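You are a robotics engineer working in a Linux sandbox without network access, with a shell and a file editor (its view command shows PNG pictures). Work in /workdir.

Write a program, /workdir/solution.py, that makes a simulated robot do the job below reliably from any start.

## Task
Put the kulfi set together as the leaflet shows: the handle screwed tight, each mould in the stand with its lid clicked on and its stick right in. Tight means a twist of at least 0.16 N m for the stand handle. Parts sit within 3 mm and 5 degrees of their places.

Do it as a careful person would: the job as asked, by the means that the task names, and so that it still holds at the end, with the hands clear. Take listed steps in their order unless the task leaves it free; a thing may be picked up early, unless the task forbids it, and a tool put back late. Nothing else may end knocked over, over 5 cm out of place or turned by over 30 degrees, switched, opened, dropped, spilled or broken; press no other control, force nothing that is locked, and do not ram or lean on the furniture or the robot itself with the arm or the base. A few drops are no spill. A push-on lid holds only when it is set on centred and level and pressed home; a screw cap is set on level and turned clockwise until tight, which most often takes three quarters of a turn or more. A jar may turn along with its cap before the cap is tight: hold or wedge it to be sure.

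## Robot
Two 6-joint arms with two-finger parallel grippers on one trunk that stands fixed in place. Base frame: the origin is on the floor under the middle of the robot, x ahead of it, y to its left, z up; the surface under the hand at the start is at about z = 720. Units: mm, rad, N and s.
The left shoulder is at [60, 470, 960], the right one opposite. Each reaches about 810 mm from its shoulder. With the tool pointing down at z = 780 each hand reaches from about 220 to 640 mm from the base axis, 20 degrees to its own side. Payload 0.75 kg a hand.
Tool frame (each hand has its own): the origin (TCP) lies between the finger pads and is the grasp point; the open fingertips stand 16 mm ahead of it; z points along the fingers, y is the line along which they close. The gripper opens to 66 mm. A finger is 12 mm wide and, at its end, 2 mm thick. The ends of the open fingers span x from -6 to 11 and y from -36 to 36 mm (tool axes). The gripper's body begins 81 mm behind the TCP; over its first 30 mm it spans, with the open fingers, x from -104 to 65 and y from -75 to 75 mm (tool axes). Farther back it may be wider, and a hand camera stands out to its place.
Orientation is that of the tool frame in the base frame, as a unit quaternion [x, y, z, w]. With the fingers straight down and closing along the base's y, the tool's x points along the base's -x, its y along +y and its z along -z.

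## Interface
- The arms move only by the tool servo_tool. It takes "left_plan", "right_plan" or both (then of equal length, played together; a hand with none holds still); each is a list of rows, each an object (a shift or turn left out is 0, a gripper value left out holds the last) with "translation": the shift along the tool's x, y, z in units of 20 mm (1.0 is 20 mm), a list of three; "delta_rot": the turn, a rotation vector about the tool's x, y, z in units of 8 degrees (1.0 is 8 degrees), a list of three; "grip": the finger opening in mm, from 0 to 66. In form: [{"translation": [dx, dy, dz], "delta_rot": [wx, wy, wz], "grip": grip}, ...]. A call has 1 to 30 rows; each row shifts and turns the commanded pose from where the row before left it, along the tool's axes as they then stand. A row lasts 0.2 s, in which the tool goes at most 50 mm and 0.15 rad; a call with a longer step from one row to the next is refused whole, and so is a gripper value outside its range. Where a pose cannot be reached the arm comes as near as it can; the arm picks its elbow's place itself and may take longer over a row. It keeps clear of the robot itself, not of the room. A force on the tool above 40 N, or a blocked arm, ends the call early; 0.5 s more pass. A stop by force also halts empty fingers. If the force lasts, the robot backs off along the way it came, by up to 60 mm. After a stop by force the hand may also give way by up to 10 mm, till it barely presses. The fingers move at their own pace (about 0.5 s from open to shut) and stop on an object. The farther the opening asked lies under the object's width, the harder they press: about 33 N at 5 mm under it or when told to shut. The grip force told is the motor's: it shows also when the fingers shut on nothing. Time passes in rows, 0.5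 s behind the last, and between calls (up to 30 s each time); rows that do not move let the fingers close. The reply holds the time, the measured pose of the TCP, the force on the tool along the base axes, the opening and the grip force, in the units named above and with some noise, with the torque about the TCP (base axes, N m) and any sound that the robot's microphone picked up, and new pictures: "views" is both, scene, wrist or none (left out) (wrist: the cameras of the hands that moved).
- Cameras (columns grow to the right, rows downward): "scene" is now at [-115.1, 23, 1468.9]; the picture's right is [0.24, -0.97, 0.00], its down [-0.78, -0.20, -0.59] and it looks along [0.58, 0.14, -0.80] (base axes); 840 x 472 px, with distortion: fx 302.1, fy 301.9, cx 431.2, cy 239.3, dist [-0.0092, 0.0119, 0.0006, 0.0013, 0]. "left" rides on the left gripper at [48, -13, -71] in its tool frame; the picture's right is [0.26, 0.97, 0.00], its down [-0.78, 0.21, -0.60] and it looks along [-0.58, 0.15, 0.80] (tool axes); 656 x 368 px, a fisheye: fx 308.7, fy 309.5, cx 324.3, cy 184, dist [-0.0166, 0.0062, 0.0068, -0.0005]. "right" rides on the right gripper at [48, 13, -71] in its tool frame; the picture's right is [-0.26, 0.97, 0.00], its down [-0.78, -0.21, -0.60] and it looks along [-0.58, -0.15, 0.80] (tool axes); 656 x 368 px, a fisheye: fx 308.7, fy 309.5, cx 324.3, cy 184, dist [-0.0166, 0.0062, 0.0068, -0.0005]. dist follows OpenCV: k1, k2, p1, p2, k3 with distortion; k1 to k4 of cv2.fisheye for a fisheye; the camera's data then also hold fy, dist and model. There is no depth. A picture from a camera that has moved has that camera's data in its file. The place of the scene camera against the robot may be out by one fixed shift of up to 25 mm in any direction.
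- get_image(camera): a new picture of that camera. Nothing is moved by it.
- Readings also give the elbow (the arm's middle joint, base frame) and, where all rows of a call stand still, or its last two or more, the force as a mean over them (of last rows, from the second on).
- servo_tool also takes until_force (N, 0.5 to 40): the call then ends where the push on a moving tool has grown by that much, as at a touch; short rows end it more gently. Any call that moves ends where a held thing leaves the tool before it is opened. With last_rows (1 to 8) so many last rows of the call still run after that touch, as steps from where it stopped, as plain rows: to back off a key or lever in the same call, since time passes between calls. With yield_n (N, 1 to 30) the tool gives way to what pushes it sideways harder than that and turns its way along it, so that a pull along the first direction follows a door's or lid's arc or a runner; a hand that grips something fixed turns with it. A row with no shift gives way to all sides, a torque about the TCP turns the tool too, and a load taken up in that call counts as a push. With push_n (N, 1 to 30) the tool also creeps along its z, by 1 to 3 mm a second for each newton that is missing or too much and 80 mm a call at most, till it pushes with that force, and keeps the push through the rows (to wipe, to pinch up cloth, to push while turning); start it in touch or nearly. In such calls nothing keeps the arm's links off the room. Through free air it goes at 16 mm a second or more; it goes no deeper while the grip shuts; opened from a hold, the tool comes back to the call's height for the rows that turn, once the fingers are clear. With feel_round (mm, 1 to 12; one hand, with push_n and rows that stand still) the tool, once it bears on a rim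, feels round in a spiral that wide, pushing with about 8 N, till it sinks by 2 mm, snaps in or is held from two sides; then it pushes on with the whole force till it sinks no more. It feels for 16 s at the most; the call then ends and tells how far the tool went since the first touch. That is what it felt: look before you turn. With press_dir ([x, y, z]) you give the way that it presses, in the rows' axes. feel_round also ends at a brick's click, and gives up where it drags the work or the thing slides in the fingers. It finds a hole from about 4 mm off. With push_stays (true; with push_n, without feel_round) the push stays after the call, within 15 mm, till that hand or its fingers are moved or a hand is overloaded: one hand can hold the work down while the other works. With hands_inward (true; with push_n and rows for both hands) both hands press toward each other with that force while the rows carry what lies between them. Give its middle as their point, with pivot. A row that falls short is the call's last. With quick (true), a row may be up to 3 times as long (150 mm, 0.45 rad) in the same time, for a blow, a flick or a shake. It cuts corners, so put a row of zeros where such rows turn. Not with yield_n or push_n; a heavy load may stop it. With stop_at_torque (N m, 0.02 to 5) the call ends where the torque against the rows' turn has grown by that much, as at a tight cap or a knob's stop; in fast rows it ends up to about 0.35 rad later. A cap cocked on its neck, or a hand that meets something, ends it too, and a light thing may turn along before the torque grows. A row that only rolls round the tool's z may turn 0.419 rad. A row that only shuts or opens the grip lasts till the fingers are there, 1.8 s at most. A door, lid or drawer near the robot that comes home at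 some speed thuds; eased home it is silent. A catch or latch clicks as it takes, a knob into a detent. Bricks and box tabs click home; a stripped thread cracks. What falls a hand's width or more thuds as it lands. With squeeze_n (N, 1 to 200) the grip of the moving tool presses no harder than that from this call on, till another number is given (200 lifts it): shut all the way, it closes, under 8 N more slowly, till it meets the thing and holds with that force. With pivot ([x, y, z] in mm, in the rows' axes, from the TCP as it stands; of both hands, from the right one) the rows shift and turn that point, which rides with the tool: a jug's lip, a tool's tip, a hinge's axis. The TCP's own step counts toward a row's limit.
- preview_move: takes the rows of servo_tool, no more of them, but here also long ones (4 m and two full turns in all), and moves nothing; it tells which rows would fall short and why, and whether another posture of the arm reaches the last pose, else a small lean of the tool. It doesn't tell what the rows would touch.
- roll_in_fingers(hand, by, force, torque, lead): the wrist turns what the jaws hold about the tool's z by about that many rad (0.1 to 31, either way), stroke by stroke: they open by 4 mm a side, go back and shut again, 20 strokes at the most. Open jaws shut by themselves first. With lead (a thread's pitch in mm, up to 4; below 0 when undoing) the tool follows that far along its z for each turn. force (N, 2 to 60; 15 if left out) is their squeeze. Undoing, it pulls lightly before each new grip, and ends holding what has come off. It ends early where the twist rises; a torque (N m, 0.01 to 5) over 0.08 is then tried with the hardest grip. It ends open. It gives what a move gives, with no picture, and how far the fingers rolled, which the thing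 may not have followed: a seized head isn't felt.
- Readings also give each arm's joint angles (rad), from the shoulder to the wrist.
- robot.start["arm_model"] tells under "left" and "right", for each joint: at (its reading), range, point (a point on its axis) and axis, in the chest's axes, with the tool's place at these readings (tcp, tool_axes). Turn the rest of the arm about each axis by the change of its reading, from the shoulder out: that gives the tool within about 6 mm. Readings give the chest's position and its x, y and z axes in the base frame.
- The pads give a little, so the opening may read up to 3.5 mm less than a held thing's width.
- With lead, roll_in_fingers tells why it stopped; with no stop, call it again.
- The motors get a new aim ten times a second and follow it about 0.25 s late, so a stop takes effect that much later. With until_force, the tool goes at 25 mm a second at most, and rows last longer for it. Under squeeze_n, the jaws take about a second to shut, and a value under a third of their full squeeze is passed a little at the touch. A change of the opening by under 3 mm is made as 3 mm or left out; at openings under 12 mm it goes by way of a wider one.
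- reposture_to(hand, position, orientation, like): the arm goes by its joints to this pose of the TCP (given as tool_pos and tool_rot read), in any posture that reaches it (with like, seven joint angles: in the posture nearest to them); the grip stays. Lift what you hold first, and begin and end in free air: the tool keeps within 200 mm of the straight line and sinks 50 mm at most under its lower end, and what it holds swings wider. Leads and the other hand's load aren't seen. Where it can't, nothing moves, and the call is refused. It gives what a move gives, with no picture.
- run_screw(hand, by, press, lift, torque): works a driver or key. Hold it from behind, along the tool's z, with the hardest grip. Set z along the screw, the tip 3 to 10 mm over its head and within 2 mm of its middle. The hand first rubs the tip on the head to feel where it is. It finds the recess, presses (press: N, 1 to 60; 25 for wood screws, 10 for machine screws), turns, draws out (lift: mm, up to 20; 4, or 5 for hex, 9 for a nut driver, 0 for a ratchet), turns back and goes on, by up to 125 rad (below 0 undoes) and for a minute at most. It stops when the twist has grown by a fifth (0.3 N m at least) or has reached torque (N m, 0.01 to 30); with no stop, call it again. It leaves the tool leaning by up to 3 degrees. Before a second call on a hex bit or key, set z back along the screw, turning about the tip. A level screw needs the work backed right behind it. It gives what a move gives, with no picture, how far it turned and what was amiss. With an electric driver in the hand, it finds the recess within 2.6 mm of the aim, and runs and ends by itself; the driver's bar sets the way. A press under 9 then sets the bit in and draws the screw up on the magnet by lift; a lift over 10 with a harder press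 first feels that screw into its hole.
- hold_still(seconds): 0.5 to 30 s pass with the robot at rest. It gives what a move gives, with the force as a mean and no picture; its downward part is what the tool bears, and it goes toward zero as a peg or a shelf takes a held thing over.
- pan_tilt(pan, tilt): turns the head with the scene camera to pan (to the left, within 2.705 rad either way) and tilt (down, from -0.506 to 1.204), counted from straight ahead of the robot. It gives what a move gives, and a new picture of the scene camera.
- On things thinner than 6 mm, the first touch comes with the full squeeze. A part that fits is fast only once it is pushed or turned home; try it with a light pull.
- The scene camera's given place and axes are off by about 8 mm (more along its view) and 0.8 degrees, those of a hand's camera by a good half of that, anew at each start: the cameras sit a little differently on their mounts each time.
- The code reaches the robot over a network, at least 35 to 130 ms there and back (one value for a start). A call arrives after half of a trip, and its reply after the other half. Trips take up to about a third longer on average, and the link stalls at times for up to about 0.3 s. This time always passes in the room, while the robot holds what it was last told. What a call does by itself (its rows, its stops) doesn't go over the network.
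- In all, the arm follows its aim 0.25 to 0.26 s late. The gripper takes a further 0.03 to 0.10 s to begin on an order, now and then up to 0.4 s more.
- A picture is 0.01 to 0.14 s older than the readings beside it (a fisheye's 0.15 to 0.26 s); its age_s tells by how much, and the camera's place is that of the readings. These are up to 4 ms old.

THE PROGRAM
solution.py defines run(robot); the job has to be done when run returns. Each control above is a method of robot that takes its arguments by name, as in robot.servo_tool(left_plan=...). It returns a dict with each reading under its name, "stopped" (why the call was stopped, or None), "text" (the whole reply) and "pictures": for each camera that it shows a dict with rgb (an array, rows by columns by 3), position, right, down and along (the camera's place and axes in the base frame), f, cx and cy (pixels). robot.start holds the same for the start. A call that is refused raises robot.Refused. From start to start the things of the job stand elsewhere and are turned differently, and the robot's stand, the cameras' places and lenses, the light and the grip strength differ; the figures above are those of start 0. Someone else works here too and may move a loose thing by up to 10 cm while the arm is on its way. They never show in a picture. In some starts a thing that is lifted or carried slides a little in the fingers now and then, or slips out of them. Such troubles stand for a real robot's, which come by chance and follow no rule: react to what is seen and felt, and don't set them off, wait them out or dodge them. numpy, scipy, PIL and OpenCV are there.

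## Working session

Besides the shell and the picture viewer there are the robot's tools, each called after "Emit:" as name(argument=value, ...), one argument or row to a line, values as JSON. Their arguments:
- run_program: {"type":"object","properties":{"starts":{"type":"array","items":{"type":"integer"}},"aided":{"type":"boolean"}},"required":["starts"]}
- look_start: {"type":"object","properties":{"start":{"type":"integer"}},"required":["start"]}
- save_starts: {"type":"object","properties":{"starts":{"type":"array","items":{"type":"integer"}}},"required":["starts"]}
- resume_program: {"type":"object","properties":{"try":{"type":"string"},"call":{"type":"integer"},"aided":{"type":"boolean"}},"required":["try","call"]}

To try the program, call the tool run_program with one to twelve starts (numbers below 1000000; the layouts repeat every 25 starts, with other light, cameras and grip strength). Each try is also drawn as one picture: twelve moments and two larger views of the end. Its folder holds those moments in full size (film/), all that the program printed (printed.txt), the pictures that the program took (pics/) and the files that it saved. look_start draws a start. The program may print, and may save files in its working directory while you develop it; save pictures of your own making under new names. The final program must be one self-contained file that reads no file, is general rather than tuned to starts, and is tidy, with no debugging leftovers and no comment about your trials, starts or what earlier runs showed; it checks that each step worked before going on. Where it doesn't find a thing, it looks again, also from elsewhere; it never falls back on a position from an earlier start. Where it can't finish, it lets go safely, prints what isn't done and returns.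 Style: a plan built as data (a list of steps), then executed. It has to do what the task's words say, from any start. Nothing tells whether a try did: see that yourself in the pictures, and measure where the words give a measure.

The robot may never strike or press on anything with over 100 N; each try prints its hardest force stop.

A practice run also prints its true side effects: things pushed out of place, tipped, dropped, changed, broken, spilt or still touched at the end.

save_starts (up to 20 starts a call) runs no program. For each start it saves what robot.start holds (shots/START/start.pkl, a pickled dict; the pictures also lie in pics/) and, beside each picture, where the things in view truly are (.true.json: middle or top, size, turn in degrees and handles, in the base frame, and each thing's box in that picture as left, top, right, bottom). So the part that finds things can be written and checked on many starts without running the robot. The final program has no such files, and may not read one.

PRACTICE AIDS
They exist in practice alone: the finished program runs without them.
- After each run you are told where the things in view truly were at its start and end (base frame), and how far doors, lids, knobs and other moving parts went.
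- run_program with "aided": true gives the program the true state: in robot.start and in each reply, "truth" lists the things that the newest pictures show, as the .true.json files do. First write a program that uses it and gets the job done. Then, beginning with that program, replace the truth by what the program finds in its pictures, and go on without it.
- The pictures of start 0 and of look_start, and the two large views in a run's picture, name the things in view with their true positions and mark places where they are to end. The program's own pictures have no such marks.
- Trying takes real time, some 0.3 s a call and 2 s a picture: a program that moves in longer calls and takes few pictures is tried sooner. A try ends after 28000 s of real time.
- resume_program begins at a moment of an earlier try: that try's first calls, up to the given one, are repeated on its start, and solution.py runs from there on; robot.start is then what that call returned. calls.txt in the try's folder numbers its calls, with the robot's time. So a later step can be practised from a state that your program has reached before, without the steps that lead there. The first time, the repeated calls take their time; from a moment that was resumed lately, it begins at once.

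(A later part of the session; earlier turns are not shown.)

```bash
cd /workdir && cat src/room.py src/eyes.py src/moves.py
```

```text
from arm import *  #dev
from scipy.sparse.csgraph import dijkstra  #dev
# ---------------------------------------------------------------- things, and free ways between them

PAD_MIDDLE, PAD_END = np.array([0.5, 0.0, 4.0]), np.array([1.5, 0.0, 13.0])


class Kind:
    """What all things of one sort have in common.

    They are held with the pad point (tool axes) at grip_height, where they are grip_width wide;
    support is the share of their edges that a picture has to show.
    """

    def __init__(self, name, count, shape, looks, grip_height=0.0, grip_width=0.0, pad=PAD_MIDDLE, support=None):
        self.name, self.count, self.shape, self.looks, self.support = name, count, shape, looks, support
        self.grip_height, self.grip_width, self.pad = grip_height, grip_width, pad
        rings = [np.array([x, y, z]) + r * spokes(int(4 + 0.7 * r)) for x, y, r0, z0, r1, z1, _ in shape.cones
                 for r, z in np.linspace((r0, z0), (r1, z1), int(2 + (z1 - z0) / 12))]
        points = np.vstack([shape.edges[:, :3]] + rings)
        self.cloud = points[np.unique(np.round(points / 5), axis=0, return_index=True)[1]]
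        self.radius, self.height = np.hypot(points[:, 0], points[:, 1]).max(), points[:, 2].max()


STAND = Kind("stand", 1, stand_shape(), STAND_LOOKS, 62.0, 6.0, PAD_END, 0.4)
HANDLE = Kind("handle", 1, handle_shape(), HANDLE_LOOKS, 117.0, 27.4, PAD_MIDDLE, 0.32)
MOULD = Kind("mould", 4, mould_shape(), MOULD_LOOKS, 82.0, 42.0, PAD_MIDDLE, 0.29)
LID = Kind("lid", 4, lid_shape(), LID_LOOKS, 20.5, 16.8, PAD_END, 0.35)
STICK = Kind("stick", 4, stick_shape(), STICK_LOOKS, 100.0, 12.8, PAD_MIDDLE, 0.38)
BLOCK = Kind("stick block", 1, block_shape(), BLOCK_LOOKS, 30.0)
LEAFLET = Kind("leaflet", 1, leaflet_shape(), LEAFLET_LOOKS)
KINDS = (STAND, HANDLE, MOULD, LID, STICK, BLOCK, LEAFLET)


class Thing:
    """A thing that has yet to be found, or is at the place of its frame."""

    def __init__(self, world, kind):
        self.kind, self.frame = kind, Frame(world, world.table, np.eye(4), FIXED)
        self.found, self.seen = False, False

    @property
    def at(self):
        return self.frame.at

    def rides_on(self, frame):
        above = self.frame
        while above is not None and above is not frame:
            above = getattr(above, "parent", None)
        return above is frame


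FINGER = finger_solids(0.0).hulls[:2]
BODY = gripper_body()
BODY_CORNERS = np.vstack([box(*spans) for spans in GRIPPER_BOXES])
BODY_EDGES = np.vstack([box(*[np.linspace(*span, 9) if i == k else span for i, span in enumerate(spans)])
                        for spans in GRIPPER_BOXES for k in range(3)])
PLATFORM_FRONT, PLATFORM_TOP = 180.0, 838.0


def platform_gap(points):
    """The distance to the platform that the arms stand on."""
    return np.maximum(points[:, 0] - PLATFORM_FRONT, points[:, 2] - PLATFORM_TOP).min()


def arm_cloud(hand, q, width):
    """Balls (centre and radius) that cover an arm with room to spare."""
    T, joints, _ = chain(hand, q)
    fingers = [(0, side * (width / 2 + out), z) for side in (1, -1) for out, z in ((0, 10), (8, -15), (16, -45))]
    hand_points = apply(T, np.vstack([BODY_CORNERS, fingers]))
    links = np.vstack([np.linspace(joints[2], joints[3], 8), np.linspace(joints[3], apply(T, (0, 0, -110)), 3)])
    return np.vstack([np.insert(hand_points, 3, 35.0, axis=1), np.insert(links, 3, 75.0, axis=1)])


class Space:
    """What an arm has to keep clear of: a floor, some things and further balls."""

    def __init__(self, things, balls=(), floor=TABLE_Z):
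        self.floor = floor
        self.balls = np.vstack([np.insert(apply(t.at, t.kind.cloud), 3, 0.0, axis=1) for t in things]
                               + list(balls) + [np.zeros((1, 4))])

    def clearance(self, arm, q, width, load=None):
        """The least distance to the arm, its fingers at that opening and a load (kind, pose in the tool)."""
        T, joints, _ = chain(arm.hand, q)
        body = apply(T, BODY_EDGES)
        off, forearm = self.balls[:, :3] - joints[2], unit(joints[3] - joints[2])
        off -= np.outer(np.clip(off @ forearm, 0, FOREARM), forearm)
        gaps = [(np.linalg.norm(off, axis=1) - self.balls[:, 3]).min() - 40,
                body[:, 2].min() - self.floor, apply(T, (2, 0, 17))[2] - self.floor + 6]
        if platform_gap(body) < 50:
            gaps += [platform_gap(body) + 8, platform_gap(apply(forward(arm.hand, arm.tool.motor_joints(q)), BODY_EDGES))]
        points = (self.balls[:, :3] - T[:3, 3]) @ T[:3, :3]
        near = np.linalg.norm(points - (0, 0, -60), axis=1) - self.balls[:, 3] < 220
        if near.any():
            points, radii = points[near], self.balls[near, 3]
            folded = np.column_stack([points[:, 0], np.abs(points[:, 1]) - width / 2, points[:, 2]])
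            for hulls, at in ((BODY.hulls, points), (FINGER, folded)):
                gaps += [((at @ planes[:, :3].T + planes[:, 3]).max(1) - radii).min() for planes in hulls]
            if load:
                x, y, z = apply(inv(load[1]), points).T
                gaps.append((np.max([np.hypot(x, y) - load[0].radius, -z, z - load[0].height], axis=0) - radii).min())
        if load:
            carried_points = apply(T @ load[1], load[0].cloud)
            gaps += [carried_points[:, 2].min() - self.floor, platform_gap(carried_points)]
        return min(gaps)

    def least(self, arm, poses, width, load=None, enough=0.0):
        """The least clearance over tool poses; -inf if one is out of reach."""
        joints = [inverse(arm.hand, T, EASY_REACH) for T in poses]
        gap = np.inf if all(q is not None for q in joints) else -np.inf
        for q in joints:
            if gap > enough:
                gap = min(gap, self.clearance(arm, q, width, load))
        return gap


JOINT_TRAVEL = np.array([550.0, 550.0, 400.0, 200.0, 250.0, 200.0])


def joint_steps(a, b, length):
    return np.linspace(a, b, 2 + int(np.linalg.norm((b - a) * JOINT_TRAVEL) / length))[1:]


def route(space, arm, start, goal, width, load, distance=18.0):
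    """Corners of a short way in joint space that keeps its distance from everything, but for its ends."""
    def clearance(q):
        return space.clearance(arm, q, width, load)

    def clear(q):
        slack = [gap - 1 + distance / 120 * max(0.0, np.linalg.norm((q - end) * JOINT_TRAVEL) - 25) for end, gap in ends]
        return clearance(q) >= min(distance, *slack)

    ends = [(q, clearance(q)) for q in (start, goal)]
    detours = [shifted(forward(arm.hand, q), up * UP + rot_z(q[0]) @ (-back, aside, 0)) for q in (start, goal)
               for up in (0, 45, 100, 170) for back in (0, 50, 130, 220) for aside in (0, -90, 90)]
    nodes = [start, goal] + [q for q in (inverse(arm.hand, T, EASY_REACH) for T in detours) if q is not None]
    spots = np.array(nodes) * JOINT_TRAVEL
    cost, checked = np.linalg.norm(spots[:, None] - spots, axis=2) + 30, set()
    for i in range(2, len(nodes)):
        if not clear(nodes[i]):
            cost[i] = cost[:, i] = 0
    while True:
        lengths, before = dijkstra(cost, indices=1, return_predecessors=True)
        if not np.isfinite(lengths[0]):
            if distance > 8:
                return route(space, arm, start, goal, width, load, 8.0)
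            raise NoWay("the %s arm finds no free way" % arm.hand)
        way = [0]
        while way[-1] != 1:
            way.append(before[way[-1]])
        for i, j in zip(way, way[1:]):
            if (i, j) not in checked and not all(map(clear, joint_steps(nodes[i], nodes[j], 12.0))):
                cost[i, j] = cost[j, i] = 0
                break
            checked.add((i, j))
        else:
            return [nodes[i] for i in way]
from room import *  #dev
# ---------------------------------------------------------------- keeping track with the hand cameras

# Doubt about a pose, in its parent's axes: three shifts and three turns.
SLID = np.array([1.0, 1.0, 0.01, 1e-4, 1e-4, 0.03])
IN_FINGERS = np.array([1.0, 0.3, 1.0, 0.012, 0.03, 0.012])
LOOSE = np.array([1.0, 1.0, 1.0, 0.015, 0.015, 1e-4])


class Bench:
    """The arms, the things before them and what has been heard."""

    def __init__(self, robot):
        self.robot, self.world, self.heard = robot, World(), ""
        self.inventory = [Thing(self.world, kind) for kind in KINDS for _ in range(kind.count)]
        self.stand, self.handle = self.inventory[:2]
        self.arms = [Arm(robot, self.world, hand, self.read) for hand in HANDS]
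        self.finger_views = dict.fromkeys(HANDS, 0)

    def read(self, reply):
        for arm in self.arms:
            arm.read(reply)
        self.heard += str(reply.get("heard") or "")
        self.dev_read(reply)  #dev

    def other(self, arm):
        return self.arms[1 - self.arms.index(arm)]

    @property
    def things(self):
        """The things whose places are known."""
        return [t for t in self.inventory if t.found and (self.stand.found or not t.rides_on(self.stand.frame))]

    def all_of(self, kind):
        return [thing for thing in self.things if thing.kind is kind]

    def space(self, arm=None, without=(), balls=()):
        """The things that stay where they are and, given an arm, the other arm; over all that may be anywhere."""
        riding = [t for t in self.things if arm and t.rides_on(arm.tool)]
        balls = [*balls] + [arm_cloud(a.hand, a.joints, a.width) for a in self.arms if arm and a is not arm]
        unsure = [apply(t.at, t.kind.cloud)[:, 2].max() + 25 for t in self.inventory
                  if t.kind.support and not (t.seen and t in self.things)]
        return Space([t for t in self.things if t not in without and t not in riding], balls, max([TABLE_Z] + unsure))

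    def blockers(self, camera, thing):
        back = inv(camera)
        hands = [(shape, back @ arm.at, 1.0) for arm in self.arms for shape in (finger_solids(round(arm.width)), BODY)
                 if shape is not BODY or np.linalg.norm(arm.camera.at[:3, 3] - camera[:3, 3]) > 1]
        return hands + [(t.kind.shape, back @ t.at, 0.3) for t in self.things if t is not thing]

    def recognise(self, picture, camera, thing, extra=0.0):
        """Take in where a picture shows a thing: True, False if it is not there, None if it cannot tell."""
        T, J, cov = self.world.expect(camera, thing.frame)
        fit = locate(picture, thing.kind.shape, T, cov, self.blockers(camera.at, thing), 8 if thing.kind is STAND else 4)
        if not fit or fit.count < (120 if thing.kind is STAND else 22):
            return None
        found = camera.at @ fit.T
        twin = any(np.linalg.norm(found[:3, 3] - t.at[:3, 3]) < 2 * thing.kind.radius
                   for t in self.all_of(thing.kind) if t is not thing)
        good = bool(fit.support - fit.luck > thing.kind.support + extra and fit.surprise < 30 and not twin)
        self.dev_fit(picture, thing, fit, good, T, cov, camera)  #dev
        if good:
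            thing.seen = True
            self.world.learn(J, cov, difference(fit.T, T), fit.information)
        return good

    def search(self, picture, camera, thing):
        """Like recognise, with more and more doubt about the place while the thing is not found."""
        seen = self.recognise(picture, camera, thing)
        for scale in (3, 10):
            if seen is False:
                cov = self.world.cov.copy()
                self.doubt(thing, scale)
                seen = bool(self.recognise(picture, camera, thing, 0.04))
                if not seen:
                    self.world.cov = cov
        return seen

    def doubt(self, thing, scale=1.0):
        held = isinstance(thing.frame.parent, Tool)
        flat = thing.frame.parent is self.world.table and thing.kind is not STICK
        thing.frame.loosen(scale * (IN_FINGERS if held else SLID if flat else LOOSE), thing.kind.grip_height)

    def look(self, arm, *wanted):
        """Take a picture with a hand camera; tells for each wanted thing whether it was seen."""
        picture = Picture(self.robot.get_image(camera=arm.hand)["pictures"][arm.hand])
        self.dev_picture(picture, arm)  #dev
        if self.finger_views[arm.hand] < 4 and arm.width > 60:
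            self.finger_views[arm.hand] += 1
            T, J, cov = self.world.expect(arm.camera, arm.tool)
            fit = locate(picture, finger_edges(arm.width), T, cov, [])
            if fit and fit.support > 0.6:
                self.world.learn(J, cov, difference(fit.T, T), fit.information)
        seen = {}
        for thing in sorted(self.things, key=lambda t: (t.kind is not STAND, t not in wanted)):
            if thing in wanted:
                seen[thing] = self.search(picture, arm.camera, thing)
            elif thing.kind.support and np.linalg.norm(thing.at[:3, 3] - arm.camera.at[:3, 3]) < 400:
                self.recognise(picture, arm.camera, thing, 0.03)
        self.dev_looked(arm, wanted)  #dev
        return [seen.get(thing) for thing in wanted]
from eyes import *  #dev
# ---------------------------------------------------------------- choosing poses, picking up and setting down

LEANS = np.radians([-12, 0, 12, 24, 35, 45, 55, 65, 75])
TURNS = np.radians([0, -15, 15, -30, 30, -45, 45, -60, 60, -80, 80, -100, 100, -125, 125, -150, 150])
FINGER_ROOM, EMPTY = 20.0, 3.5


def bearing(hand, point):
    return np.arctan2(*(point - SHOULDER[hand])[1::-1])


def grasp_pose(kind, T, heading, lean):
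    """The tool pose that holds a thing of that kind standing at T."""
    R = align(UP, T[:3, 2]) @ hand_axes(heading, lean)
    return pose(apply(T, kind.grip_height * UP) - R @ kind.pad, R)


def backed(T, distance):
    """A tool pose drawn back and up."""
    return shifted(T, distance * unit(0.5 * UP - T[:3, 2]))


def upright_pose(held, foot, axes):
    """The tool pose, turned least from axes, at which a thing held at that pose stands upright on foot."""
    R = align(axes @ held[:3, 2], UP) @ axes
    return pose(foot - R @ held[:3, 3], R)


def held_lean(thing):
    """The lean at which the tool holds a thing upright."""
    return np.arctan2(-thing.frame.T[0, 2], -thing.frame.T[2, 2])


def effort(hand, T, gap):
    """How much speaks against working at a tool pose with that clearance."""
    if gap < 4:
        return np.inf
    q = solve(hand, T)
    return (max(0.0, 16 - gap) ** 2 / 40 + max(0.0, wrist_reach(hand, T) - 540) / 40 + max(0.0, 0.5 - q[4]) * 4
            + 2 * (q[3] * np.sin(q[4])) ** 2 + 0.2 * q[3] ** 2 + 0.1 * q[5] ** 2)


class Hands(Bench):
    def __init__(self, robot):
        super().__init__(robot)
        self.used_views = []

    def travel(self, arm, target, width=None):
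        """Go to a tool pose by a free way, and set empty fingers to that width there."""
        goal = inverse(arm.hand, target)
        if goal is None:
            raise NoWay("a place is out of the %s arm's reach" % arm.hand)
        if np.abs(target - arm.at).max() > 0.01:
            load = arm.held and (arm.held.kind, arm.held.frame.T)
            corners = route(self.space(arm), arm, arm.joints, goal, arm.width, load)
            pace = 35.0 if load else 55.0
            arm.track([q for a, b in zip(corners, corners[1:]) for q in [*joint_steps(a, b, pace), b]], rest=2)
        if width is not None and abs(width - arm.width) > 3:
            arm.grip(width)

    def park(self, arm):
        side = np.sign(SHOULDER[arm.hand][1])
        self.travel(arm, pose(SHOULDER[arm.hand] + (260, 80 * side, 60), hand_axes(0.0, 0.0)))

    def park_both(self):
        with suppress(NoWay):
            self.park(self.arms[1])
        for arm in self.arms:
            self.park(arm)

    def go_to_work(self, arm, poses, width=None):
        """Travel to the first of some tool poses; the other arm is parked if it is in the way of any."""
        other = self.other(arm)
        space = Space([], [arm_cloud(other.hand, other.joints, other.width)])
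        if min(space.clearance(arm, solve(arm.hand, T), OPEN) for T in poses) > 0:
            with suppress(NoWay):
                return self.travel(arm, poses[0], width)
        try:
            self.park(other)
            self.travel(arm, poses[0], width)
        except NoWay:
            self.park_both()
            self.travel(arm, poses[0], width)

    def view_pose(self, arm, point, heading, lean, distance):
        R, mount = hand_axes(heading, lean), arm.camera.T
        return pose(point - R @ (mount[:3, 3] + distance * unit(mount[:3, 2] - 0.12 * mount[:3, 1])), R)

    def watch(self, arm, point, busy=(), besides=()):
        """Bring an arm's camera to where it sees a point well, clear of the other arm's busy poses."""
        worker = self.other(arm)
        space = self.space(arm, balls=[arm_cloud(worker.hand, solve(worker.hand, T), OPEN) for T in busy])
        marks = np.vstack([point + 20 * spokes(8), point + np.outer((0, 5, 10, 20), UP)])
        solids = [(t.kind.shape, t.at) for t in self.things if t not in besides]
        solids += [(shape, busy[-1] if busy else worker.at) for shape in (BODY, finger_solids(30))]
        choices = []
        for T in [arm.at] + [self.view_pose(arm, point, bearing(arm.hand, point) + turn, lean, distance)
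                             for turn in TURNS[[0, 3, 4, 7, 8, 9, 10]] for lean in (-0.15, 0.1, 0.35, 0.6)
                             for distance in (180, 230, 290, 360, 440)]:
            eye, along = (T @ arm.camera.T)[:3, [3, 2]].T
            sight, distance = unit(point - eye), np.linalg.norm(point - eye)
            cost = effort(arm.hand, T, space.least(arm, [T], OPEN) - 12)
            if np.isfinite(cost) and sight @ along > 0.95 and distance < 450:
                hidden = hidden_by([(shape, shifted(at, -eye), 0.0) for shape, at in solids + [(finger_solids(OPEN), T)]],
                                   marks - eye).mean()
                head_on = 1 - (sight @ busy[-1][:3, 1]) ** 2 if busy else 0.0
                used = sum(sight @ unit(point - place) > 0.93 for place in self.used_views)
                choices.append((0.3 * cost + 6 * hidden + distance / 120 + 1.2 * head_on ** 2 + 3 * used
                                + 0.4 * (np.abs(T - arm.at).max() > 0.01), T))
        for _, T in sorted(choices, key=lambda choice: choice[0])[:12]:
            with suppress(NoWay):
                return self.travel(arm, T, OPEN)
        raise NoWay("the %s camera finds no place to look from" % arm.hand)

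    def inspect(self, thing, arms=None):
        """Go and look at a thing, from two places if need be; tells whether it is there."""
        point = apply(thing.at, 0.6 * thing.kind.height * UP)
        free = [arm for arm in arms or self.arms if not arm.held]
        arm = min(free, key=lambda arm: np.linalg.norm(point - SHOULDER[arm.hand]))
        for _ in range(2):
            try:
                self.watch(arm, point, besides=[thing])
            except NoWay:
                self.park_both()
                self.watch(arm, point, besides=[thing])
            if self.look(arm, thing)[0]:
                return True
            self.used_views.append(arm.camera.at[:3, 3])
        return False

    def lose(self, thing, reason):
        """Forget where a thing is; returns the trouble to raise."""
        thing.found = thing.seen = False
        thing.frame.reset(self.world.table, pose(R=thing.at[:3, :3] if thing is self.stand else np.eye(3)), FIXED)
        for arm in self.arms:
            arm.held = None if arm.held is thing else arm.held
        return Trouble("the %s %s" % (thing.kind.name, reason))

    def best_heading(self, arm, space, kind, T, lean, rise):
        """The least effort, and its heading, to hold a thing standing at T and to come and go there."""
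        best = (np.inf, 0.0)
        for heading in bearing(arm.hand, T[:3, 3]) + TURNS:
            grasp = grasp_pose(kind, T, heading, lean)
            if wrist_reach(arm.hand, grasp) < EASY_REACH and effort(arm.hand, grasp, np.inf) < best[0]:
                poses = [grasp, backed(grasp, 30), backed(grasp, 70), shifted(grasp, rise * UP)]
                gap = space.least(arm, poses, kind.grip_width + FINGER_ROOM)
                best = min(best, (effort(arm.hand, grasp, gap), heading))
        return best

    def pick(self, arm, thing, heading, lean, later=()):
        """Go to a thing, looking at it on the way, and shut the fingers on it."""
        kind = thing.kind

        def grasp():
            return grasp_pose(kind, thing.at, heading, lean)

        self.go_to_work(arm, [backed(grasp(), 70), grasp(), *later], min(OPEN, kind.grip_width + FINGER_ROOM))
        for distance in (28, 0):
            if not self.look(arm, thing)[0]:
                raise self.lose(thing, "is not where it was")
            arm.move(backed(grasp(), distance + 3 * (kind.pad is PAD_END)), step=10.0, rest=2)
        self.look(arm, thing)
        arm.settle(kind.pad, apply(grasp(), kind.pad), 1.0, 1.2, 3)
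        arm.grip(0)
        if abs(arm.width - kind.grip_width + 1.5) > 3.5:
            raise self.lose(thing, "did not come between the fingers")

    def take_along(self, arm, thing):
        """Let a thing ride in the shut fingers, which have centred it between them."""
        held = inv(arm.at) @ thing.at
        axis = unit(held[:3, 2] * (1, 0, 1))
        middle = apply(held, thing.kind.grip_height * UP) * (1, 0, 1)
        centred = pose(middle - thing.kind.grip_height * axis, align(held[:3, 2], axis) @ held[:3, :3])
        thing.frame.reset(arm.tool, centred, IN_FINGERS, thing.kind.grip_height)
        arm.held = thing

    def check_hold(self, arm):
        thing = arm.held
        self.doubt(thing, 0.5)
        self.look(arm, thing)
        if arm.width < EMPTY:
            raise self.lose(thing, "is no longer in the fingers")

    def let_go(self, arm, onto):
        thing, arm.held = arm.held, None
        thing.frame.attach(onto, FIXED)
        arm.grip(min(OPEN, thing.kind.grip_width + FINGER_ROOM))
        arm.move(backed(arm.at, 60), step=10.0, rest=2)
```

```bash
cd /workdir && cat src/survey.py src/spot.py src/world.py src/dev.py src/parts.py
```

```text
from moves import *  #dev
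# ---------------------------------------------------------------- finding the things

HEAD_TILT = 0.9
HEAD_DOUBT = np.repeat([14.0, 0.012], 3)
SEARCH_PLACES = [(330, 250), (560, 250), (280, 0), (480, 0), (330, 480), (560, 480), (680, 100)]


class Survey(Hands):
    def __init__(self, robot):
        super().__init__(robot)
        self.head = self.table_view = self.table_top = None
        self.places = table_grid((300, 600), (-400, 400), 4)
        self.stand_views = dict.fromkeys(HANDS, 0)

    def beyond_table(self, points):
        """By how many pixels points lie outside the table top as the head camera sees it."""
        return (self.table_view.pixels(points) @ self.table_top[:, :2].T + self.table_top[:, 2]).max(1)

    def on_table(self, point, radius):
        return self.beyond_table(point + radius * spokes(12)).max() < 0

    def view_from_head(self):
        self.park_both()
        if self.head is None:
            self.read(self.robot.pan_tilt(pan=0.0, tilt=HEAD_TILT))
        picture = Picture(self.robot.get_image(camera="scene")["pictures"]["scene"])
        self.head = self.head or Frame(self.world, None, picture.given, HEAD_DOUBT)
        self.table_view = Overview(picture, self.head, self.places)
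        self.table_top = self.table_view.table_top()
        grid = table_grid((150, 1000), (-800, 800), 4)
        self.places = grid[self.beyond_table(grid) < 15]
        return self.table_view

    def overviews(self):
        """Views of the table: from the head, then from the hands at one place after the other."""
        yield self.view_from_head()
        for x, y in SEARCH_PLACES:
            for arm in [arm for arm in self.arms if not arm.held]:
                with suppress(NoWay):
                    self.watch(arm, np.array([x, y * np.sign(SHOULDER[arm.hand][1]), TABLE_Z]))
                    picture = Picture(self.robot.get_image(camera=arm.hand)["pictures"][arm.hand])
                    yield Overview(picture, arm.camera, self.places)

    def note(self, view, thing, T):
        """Take in that a view shows a thing at T."""
        T = shifted(T, -TABLE_Z * UP)
        if thing is self.stand:
            T = min((T @ pose(R=rot_z(k * np.pi / 2)) for k in range(4)), key=lambda T: -T[:3, 0] @ thing.frame.T[:3, 0])
        tilt = 0.03 if thing.kind is STICK else 1e-3
        doubt = (300, 300, 0.05, tilt, tilt, 0.04 if thing is self.stand else 1e-4)
        thing.frame.reset(self.world.table, T, doubt)
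        X, J, cov = self.world.expect(view.camera, thing.frame)
        offset = thing.kind.grip_height * X[:3, 2]
        ray = unit(X[:3, 3] + offset)
        across = (np.eye(3) - np.outer(ray, ray)) @ carried(offset)[:3] / 3.0
        self.world.learn(J, cov, np.zeros(6), across.T @ across)
        thing.found, thing.seen = True, not thing.kind.support

    def explained(self, view, kind, T):
        """Whether what looks like a thing of that kind at T is a part of one that is already known."""
        eye, point = view.camera.at[:3, 3], apply(T, [kind.grip_height * UP])
        solids = [(t.kind.shape, shifted(t.at, -eye), 4.0) for t in self.things if t.kind.support and t is not self.stand]
        on_stand = self.stand.found and np.abs(apply(inv(self.stand.at), T[:3, 3])[:2]).max() < PLATE
        return bool(kind.support and (on_stand or hidden_by(solids, 1.3 * (point - eye))[0]))

    def calibrate(self):
        """Learn the errors of each arm and its camera by looking at the stand from several sides."""
        for arm in sorted(self.arms, key=lambda arm: np.linalg.norm(self.stand.at[:3, 3] - SHOULDER[arm.hand])):
            while self.stand_views[arm.hand] < 3:
                self.stand_views[arm.hand] += 1
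                self.inspect(self.stand, [arm])
                self.used_views.append(arm.camera.at[:3, 3])
        self.used_views.clear()

    def survey(self):
        """Find all that is not found yet, and make sure of each with a hand camera."""
        views, candidates = self.overviews(), {}
        while not all(thing.seen for thing in self.inventory):
            for thing in self.inventory:
                while candidates.get(thing.kind) and not thing.found:
                    score, T = candidates[thing.kind].pop()
                    if score > 0.2 and not self.explained(view, thing.kind, T):
                        self.note(view, thing, T)
                        print("  spot", thing.kind.name, "%.2f" % score, self.true(thing))  #dev
            unsure = [thing for thing in self.things if not thing.seen]
            if unsure:
                unsure[0].found = self.inspect(unsure[0])
                if self.stand.seen:
                    self.calibrate()
            elif not all(thing.found for thing in self.inventory):
                missing = [thing.kind for thing in self.inventory if not thing.found]
                view = next(views, None)
                if view is None:
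                    raise Trouble("a %s cannot be found" % missing[0].name)
                candidates = {kind: sorted((hit for look in kind.looks for hit in view.spot(look, self.places, kind.count + 3)),
                                           key=lambda hit: hit[0]) for kind in set(missing)}
from world import *  #dev
# ---------------------------------------------------------------- spotting things on the table by colour

WOOD, GREY, DARK, PALE, ORANGE, GREEN, BEECH, GLINT = range(8)


def ramp(value, low, high):
    return np.clip((value - low) / (high - low), 0, 1)


def ring(r, z, count=10):
    return r * spokes(count) + z * UP


def column(*heights):
    return np.outer(heights, UP)


def frame_of(x, y, z):
    corners = np.array([(x, y, z), (-x, y, z), (-x, -y, z), (x, -y, z)], float)
    return np.vstack([np.linspace(a, b, 2 + int(np.linalg.norm(b - a) / 35))[1:]
                      for a, b in zip(corners, np.roll(corners, 1, 0))])


def table_grid(xs, ys, pitch):
    return box(np.arange(*xs, pitch), np.arange(*ys, pitch), [TABLE_Z])


# How a thing looks when it rests on a spot of the table: its pose there, the turns to try, and marks,
# each of them some points, a colour and whether they show it.
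Look = namedtuple("Look", "rest turns marks")

STAND_LOOKS = [Look(pose(), range(0, 90, 5), [
    (column(6), PALE, 1), (ring(125, 0, 4), PALE, 0), (frame_of(66, 66, 6), GREY, 1), (frame_of(60, 60, 6), PALE, 1),
    (frame_of(82, 82, 3), GREY, 0)])]
HANDLE_LOOKS = [Look(pose(), [0], [
    (column(118), DARK, 1), (ring(7, 118), DARK, 1), (ring(24, 118), DARK, 0), (column(8, 13, 18), GREY, 1),
    (column(8, 13), DARK, 0), (ring(25, 5), WOOD, 1)])]
MOULD_LOOKS = [Look(pose(), [0], [
    (column(89), GREY, 1), (ring(10, 89), DARK, 1), (ring(15, 89), GREY, 1), (ring(20.7, 89, 16), GLINT, 1),
    (ring(16, 89), PALE, 0), (ring(31, 89), DARK, 0)])]
LID_LOOKS = [Look(pose(), [0], [
    (ring(18, 14, 3), ORANGE, 1), (ring(21, 12), ORANGE, 1), (ring(34, 7), ORANGE, 0), (ring(38, 3), WOOD, 1)])]
STICK_LOOKS = [Look(pose(8 * UP), [0], [
    (column(95), GREEN, 1), (column(80, 90, 100, 110), GREEN, 1), (column(48, 56, 64, 72), GREEN, 1),
    (column(132), GREEN, 0), (column(25), GREEN, 0), (ring(18, 40), WOOD, 1)])]
BLOCK_LOOKS = [Look(pose(), range(0, 180, 6), [
    (ring(22, 40, 3), BEECH, 1), (frame_of(94, 24, 40), BEECH, 1), (frame_of(94, 24, 4), BEECH, 1),
    (frame_of(116, 58, 20), BEECH, 0)])]
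ALONG_LEAFLET = np.linspace(-200, 200, 21)
LEAFLET_LOOKS = [Look(pose(), range(-60, 61, 3), [
    (box([8], [0], [12]), PALE, 1), (box([-10], [-100, 0, 100], [0]), WOOD, 1), (box([5], ALONG_LEAFLET, [8]), PALE, 1),
    (box([-8], ALONG_LEAFLET, [0]), WOOD, 1), (box([100], ALONG_LEAFLET, [150]), PALE, 1),
    (box([13], [-225, 225], [20]), PALE, 0)])]


class Overview:
    """A picture's colours, told by how they differ from the table's wood, and the camera that took it."""

    def __init__(self, picture, camera, table):
        self.picture, self.camera = picture, camera
        log = np.log(cv2.GaussianBlur(picture.rgb.astype(np.float32), (0, 0), 0.6) + 8)
        uv = self.pixels(table)
        samples = picture.sample(uv[picture.shows(uv)][::7], log)
        warm = samples[:, 0] - samples[:, 2]
        log -= np.median(samples[warm > np.percentile(warm, 85) - 0.25], axis=0)
        light, warmth, green = log.mean(2), log[..., 0] - log[..., 2], log @ np.float32([-0.45, 1, -0.55])
        grey, orange = ramp(-warmth, 0.12, 0.4), ramp(warmth, 0.2, 0.55)
        leafy = ramp(green, 0.1, 0.26) * ramp(-warmth, -0.25, -0.1)
        wood = (1 - grey) * (1 - orange) * (1 - leafy)
        self.maps = [wood, grey, ramp(-light, 0.1, 0.35) * ramp(-warmth, 0.05, 0.25), grey * ramp(light, 0, 0.25), orange,
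                     leafy, ramp(cv2.GaussianBlur(green, (0, 0), 1.2), 0.015, 0.06) * (1 - orange),
                     ramp(cv2.dilate(light - cv2.GaussianBlur(light, (0, 0), 2.0), np.ones((3, 3))), 0.04, 0.11)]

    def pixels(self, points):
        return self.picture.project(apply(inv(self.camera.at), points))

    def colour(self, points, colour):
        uv = self.pixels(points)
        return map_coordinates(self.maps[colour], [uv[..., 1], uv[..., 0]], order=1, cval=0.3)

    def table_top(self):
        """The half planes, in pixels, that bound the largest stretch of wood."""
        wood = cv2.morphologyEx(np.uint8(self.maps[WOOD] > 0.7), cv2.MORPH_OPEN, np.ones((7, 7)))
        _, labels, stats, _ = cv2.connectedComponentsWithStats(wood)
        return ConvexHull(np.argwhere(labels == 1 + np.argmax(stats[1:, cv2.CC_STAT_AREA]))[:, ::-1]).equations

    def spot(self, look, places, count=8):
        """The poses on these places at which a look fits best, each with a score up to 1."""
        found = []
        for turn in np.radians(look.turns):
            left, score = places, np.ones(len(places))
            for points, colour, shown in look.marks:
                share = self.colour(left[:, None] + points @ rot_z(turn).T, colour).mean(1)
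                score *= ramp(share if shown else 1 - share, 0.2, 0.95)
                left, score = left[score > 0.08], score[score > 0.08]
            found.append(np.column_stack([score, left, np.full(len(left), turn)]))
        found, best = np.vstack(found), []
        while len(found) and len(best) < count:
            top = found[np.argmax(found[:, 0])]
            distance = np.linalg.norm(found[:, 1:4] - top[1:4], axis=1)
            like = found[(distance < 20) & (found[:, 0] > 0.93 * top[0]) & (np.abs(found[:, 4] - top[4]) < 0.3)].mean(0)
            best.append((top[0], pose(like[1:4], rot_z(like[4])) @ look.rest))
            found = found[distance > 32]
        return best
from parts import *  #dev
# ---------------------------------------------------------------- one estimate of everything

TABLE_Z = 720.0
FIXED = np.array([0.02, 0.02, 0.02, 1e-4, 1e-4, 1e-4])
JOINT_OFFSET = np.array([0.02, 0.02, 0.025, 0.045, 0.045, 0.045])
JOINT_FLEX = np.array([1e-5, 0.001, 0.002, 0.005, 0.005, 1e-5])
JOINT_SLACK = np.array([0.0007, 0.0007, 0.001, 0.0015, 0.0015, 0.0015])


def carried(offset):
    """How a pose at offset from a frame's origin changes when that frame is nudged."""
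    A = np.eye(6)
    A[:3, 3:] = np.cross(np.eye(3), offset).T
    return A


def turned(R):
    return np.kron(np.eye(2), R)


def gravity_torques(hand, q):
    tool, points, axes = chain(hand, q)
    shoulder, elbow, wrist = points[1:4]
    masses = ((0.8, shoulder + 0.7 * (elbow - shoulder), 2), (0.75, elbow + 0.6 * (wrist - elbow), 3),
              (0.9, wrist + 90 * tool[:3, 2], 6))
    torques = np.zeros(6)
    for mass, centre, count in masses:
        torques[:count] += (np.cross(centre - points, -9.81e-3 * mass * UP) * axes).sum(1)[:count]
    return torques


class Frame:
    """A pose on a parent frame whose error is part of the estimate."""

    def __init__(self, world, parent, T, sigma):
        self.world, self.parent, self.T = world, parent, T
        self.slots = world.add(self, sigma)

    def shift(self, d):
        self.T = nudge(self.T, d)

    def place(self):
        """The pose in the base frame and its derivative by all errors of the estimate."""
        above, J = self.parent.place() if self.parent else (np.eye(4), np.zeros((6, len(self.world.cov))))
        T = above @ self.T
        J = carried(T[:3, 3] - above[:3, 3]) @ J
        J[:, self.slots] += turned(above[:3, :3])
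        return T, J

    @property
    def at(self):
        return self.parent.at @ self.T if self.parent else self.T

    def loosen(self, sigma, height=0.0):
        """Add doubt about the place of the point at that height on the own axis, and about turns round it."""
        A = carried(-height * self.T[:3, 2])
        self.world.cov[self.slots, self.slots] += A @ np.diag(np.square(sigma)) @ A.T

    def reset(self, parent, T, sigma, height=0.0):
        self.parent, self.T = parent, T
        self.world.cov[self.slots, :] = self.world.cov[:, self.slots] = 0
        self.loosen(sigma, height)

    def attach(self, parent, sigma):
        """Ride on another frame from now on, with sigma of new doubt."""
        self.T, J = self.world.relative(parent, self)
        self.parent = parent
        change = np.eye(len(self.world.cov))
        change[self.slots] = J
        self.world.cov = change @ self.world.cov @ change.T
        self.loosen(sigma)


class Tool:
    """Where a tool truly is: the joint readings plus offsets, flex under weight and a wandering rest."""

    def __init__(self, world, hand, q):
        self.world, self.hand, self.q = world, hand, q
        self.errors = np.zeros(18)
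        self.slots = world.add(self, np.r_[JOINT_OFFSET, JOINT_FLEX, JOINT_SLACK])

    def shift(self, d):
        self.errors += d

    def error_terms(self, q):
        return np.hstack([np.eye(6), np.diag(gravity_torques(self.hand, q)), np.eye(6)])

    def true_joints(self, q):
        return q + self.error_terms(q) @ self.errors

    def motor_joints(self, q):
        return q - self.error_terms(q) @ self.errors

    @property
    def at(self):
        return forward(self.hand, self.true_joints(self.q))

    def place(self):
        q = self.true_joints(self.q)
        J = np.zeros((6, len(self.world.cov)))
        J[:, self.slots] = jacobian(self.hand, q) @ self.error_terms(self.q)
        return forward(self.hand, q), J

    def moved_to(self, q):
        kept = np.exp(-np.linalg.norm(q - self.q) / 0.6 - 0.01)
        slack = slice(self.slots.stop - 6, self.slots.stop)
        self.q = q
        self.errors[12:] *= kept
        self.world.cov[slack, :] *= kept
        self.world.cov[:, slack] *= kept
        self.world.cov[slack, slack] += (1 - kept ** 2) * np.diag(JOINT_SLACK ** 2)


class World:
    """A Kalman filter over the arms' and cameras' errors and the places of all things."""

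    def __init__(self):
        self.cov = np.zeros((0, 0))
        self.members = []
        self.table = Frame(self, None, pose([0, 0, TABLE_Z]), np.r_[0.01, 0.01, 3.0, 5e-4, 5e-4, 1e-5])

    def add(self, member, sigma):
        n = len(self.cov)
        self.cov = np.pad(self.cov, (0, len(sigma)))
        self.cov[n:, n:] = np.diag(np.square(sigma))
        self.members.append(member)
        return slice(n, n + len(sigma))

    def relative(self, viewer, frame):
        """The pose of frame in the viewer's axes and its derivative."""
        (V, Jv), (T, Jt) = viewer.place(), frame.place()
        return inv(V) @ T, turned(V[:3, :3].T) @ (Jt - carried(T[:3, 3] - V[:3, 3]) @ Jv)

    def learn(self, J, expected_cov, change, information):
        """Take in that a pose with derivative J was best explained after the given change."""
        stiffness = np.linalg.inv(expected_cov)
        gain = self.cov @ J.T @ stiffness
        step = gain @ change
        for member in self.members:
            member.shift(step[member.slots])
        self.cov = self.cov - gain @ (expected_cov - np.linalg.inv(stiffness + information)) @ gain.T
        self.cov = (self.cov + self.cov.T) / 2

    def expect(self, camera, frame):
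        T, J = self.relative(camera, frame)
        ray, distance = unit(T[:3, 3]), np.linalg.norm(T[:3, 3])
        floor = np.diag([(0.05 + 0.0005 * distance) ** 2] * 3 + [0.002 ** 2] * 3)
        floor[:3, :3] += np.outer(ray, ray) * (0.003 * distance) ** 2
        return T, J, J @ self.cov @ J.T + floor
import pickle,time
np.set_printoptions(precision=2,suppress=True,linewidth=170)
TRUE_KINDS={'kulfi stand':STAND,'kulfi mould':MOULD,'kulfi stick':STICK,'mould lid':LID,'stand handle':HANDLE}
class Counted:
    def __init__(s,r,n=0): s.r=r; s.n=n; s.start=r.start; s.Refused=r.Refused; s.truth=r.start.get('truth'); s.t=0
    def __getattr__(s,k):
        if k.startswith('__') or k=='r': raise AttributeError(k)
        f=getattr(s.r,k)
        def g(**a):
            s.n+=1; r=f(**a); s.t=r.get('time',s.t)
            if r.get('pictures'): s.truth=r.get('truth'); pickle.dump(dict(n=s.n,truth=s.truth),_DUMP); s.pic=list(r['pictures'].values())[0]
            return r
        return g
    def __getstate__(s): return dict(n=s.n)
def _names(): return {id(v):k for k,v in globals().items() if (isinstance(v,type) and v.__module__==Counted.__module__) or isinstance(v,Kind)}
def checkpoint(L,name):
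    N=_names()
    class P(pickle.Pickler):
        def persistent_id(s,o): return N.get(id(o))
    if L.table_view: L.table_view.maps=None
    P(open('%s_%d.ck'%(name,L.robot.n),'wb')).dump(L); print('  CHECKPOINT',name,'call',L.robot.n,'t',L.robot.t)
def restore(robot,path):
    class U(pickle.Unpickler):
        def persistent_load(s,k): return globals()[k]
    L=U(open(path,'rb')).load(); L.robot.__init__(robot,L.robot.n); return L
DEV={}
def dev_read(s,r):
    x={k:v for k,v in r.items() if not k.startswith(('left','right','chest','head')) and k not in('stopped','text','time','truth','pictures')}
    if x: print('  EXTRA',s.robot.n,x)
def dev_move(A,d,rest):
    f=sys._getframe(2); pickle.dump(dict(d,n=A.robot.n,t=A.robot.t,q=A.tool.q,a=solve(A.hand,A.aim),rest=rest,by=f.f_code.co_name,free=f.f_locals.get('free'),held=A.held and A.held.kind.name,F=np.r_[A.force,A.moment],w=A.width),_DUMP)
def dev_picture(s,P,arm):
    DEV['im']=cv2.resize(P.rgb[...,::-1],None,fx=2,fy=2,interpolation=cv2.INTER_CUBIC); DEV['out']=[]
def dev_fit(s,P,t,f,good,T,cov,camera):
    back=inv(camera.at)
    bl=[(('finger',round(a.width)),back@a.at,1.0) for a in s.arms]+[('body',back@a.at,1.0) for a in s.arms if a.camera is not camera]+[(o.kind.name,back@o.at,0.3) for o in s.things if o is not t]
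    pickle.dump(dict(n=s.robot.n,hand=camera.parent.hand,kind=t.kind.name,id=s.inventory.index(t),T=T,cov=cov,bl=[(a,b.astype(np.float32),c) for a,b,c in bl],fit=f.T,good=good,held=isinstance(t.frame.parent,Tool),on=t.rides_on(s.stand.frame),cam=camera.at,seen=t.seen,sup=f.support,count=f.count,luck=f.luck,sur=f.surprise),_DUMP); _DUMP.flush()
    DEV['out'].append((t,good,'%s%s n%d s%.2f-%.2f x%.0f'%(t.kind.name,'' if good else '!!',f.count,f.support,f.luck,f.surprise)))
    uv=P.project(apply(f.T,f.line.points))
    for p,g in zip(uv,f.share.sum(1)>0.4): cv2.circle(DEV['im'],tuple(np.round(((p+0.5)*2-0.5)*16).astype(int)),10,((0,255,0) if good else (0,255,255)) if g else (0,0,255),-1,cv2.LINE_AA,4)
def dev_looked(s,arm,wanted):
    h=arm.hand if arm else 'scene'
    cv2.imwrite('o%04d_%s.jpg'%(s.robot.n,h),DEV['im'],[1,80])
    print('  look',s.robot.n,h,'; '.join(x for t,g,x in DEV['out'] if t in wanted or t.kind is STAND),'|',' '.join(x.replace(' ',',') for t,g,x in DEV['out'] if t not in wanted and t.kind is not STAND and not g))
def true(s,t):
    c=apply(t.at,t.kind.height/2*UP); L=[x for x in s.robot.truth or [] if TRUE_KINDS.get(x['name']) is t.kind]
    if not L: return None
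    x=min(L,key=lambda x:np.linalg.norm(np.array(x['centre'])-c)); return 'TRUE',x['centre'],x['yaw'],x['tilt'],x['foot_top_z'],'est',c.round(1).tolist(),round(float(np.degrees(np.arccos(min(1,t.at[2,2])))),1)
def state(s,A,tag):
    print(tag,'t',s.robot.t,'tcp',A.at[:3,3],'F',A.force,'M',A.moment,'w',A.width,'lag',(A.lag()*1e3).round(0))
for f in (dev_read,dev_picture,dev_fit,dev_looked,true,state): setattr(Bench,f.__name__,f)
import builtins,sys,io
_LOG=open('log.txt','w'); _DUMP=open('fits.pkl','wb')
def print(*a,**k):
    builtins.print(*a,file=_LOG,**k); _LOG.flush()
_run=run
def run(robot):
    try: _run(robot)
    finally:
        L=open('log.txt').read().split('\n')
        builtins.print('\n'.join([l[:130] for l in L if l.startswith(('TROUBLE','Not done','The kulfi','NO SNAP'))][:7]))
from shapes import *  #dev
MOULD_HEIGHT, LID_HEIGHT, STICK_HEIGHT, HANDLE_HEIGHT = 89.6, 22.1, 114.0, 128.4
LID_DECK, LID_OVERLAP, STICK_SHOULDER = 14.2, 10.7, 75.0
LEAFLET_SLOPE = 0.65


def mould_shape():
    s = Shape()
    s.cone(12.5, 0, 21.85, MOULD_HEIGHT, ANY, count=10)
    s.circle(21.85, MOULD_HEIGHT, DARKER)
    s.circle(20.3, MOULD_HEIGHT, LIGHTER)
    s.circle(12.5, 0, count=16)
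    return s


def lid_shape():
    s = Shape()
    s.lathe([(25.45, 0), (24.75, LID_DECK)], LESS_ORANGE)
    s.circle(24.75, LID_DECK, count=36)
    s.cone(8.6, LID_DECK, 8.6, LID_HEIGHT)
    s.circle(8.6, LID_DECK, count=20)
    s.circle(8.6, LID_HEIGHT, count=20)
    s.circle(4.7, LID_HEIGHT, MORE_ORANGE, count=16)
    return s


def stick_shape():
    s = Shape()
    s.lathe([(1.7, 0), (2.8, 3.5)], LESS_GREEN)
    s.cone(2.8, 3.5, 2.94, STICK_SHOULDER, LESS_GREEN, count=18)
    s.lathe([(6.36, STICK_SHOULDER), (6.5, 110.3), (4.9, STICK_HEIGHT)], LESS_GREEN)
    return s


def handle_shape():
    s = Shape()
    s.lathe([(12.9, 0), (12.9, 3.2), (9.0, 16)], ANY)
    s.cone(9.0, 16, 5.0, 21.5)
    s.circle(9.0, 16, DARKER, count=24)
    s.circle(5.0, 21.5, LIGHTER, count=12)
    s.cone(5.0, 21.5, 4.9, 108, ANY, count=14)
    s.lathe([(9.4, 108.1), (13.6, 111.2), (13.6, 124.5), (11, HANDLE_HEIGHT)], LIGHTER)
    return s


def block_shape():
    """The block that the sticks stand in, long along its x."""
    s = Shape()
    s.hull(box((-100, 100), (-30, 30), (0, 40)))
    for y in (-30, -10, 10, 30):
        s.line((-105, y, 40), (105, y, 40))
    return s


def leaflet_shape():
    """The leaflet, with the middle of its lower edge at the origin, leaning back along its x."""
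    s = Shape()
    for z in np.linspace(0, 270, 14):
        s.line((LEAFLET_SLOPE * z, -240, z), (LEAFLET_SLOPE * z, 240, z))
    return s
```

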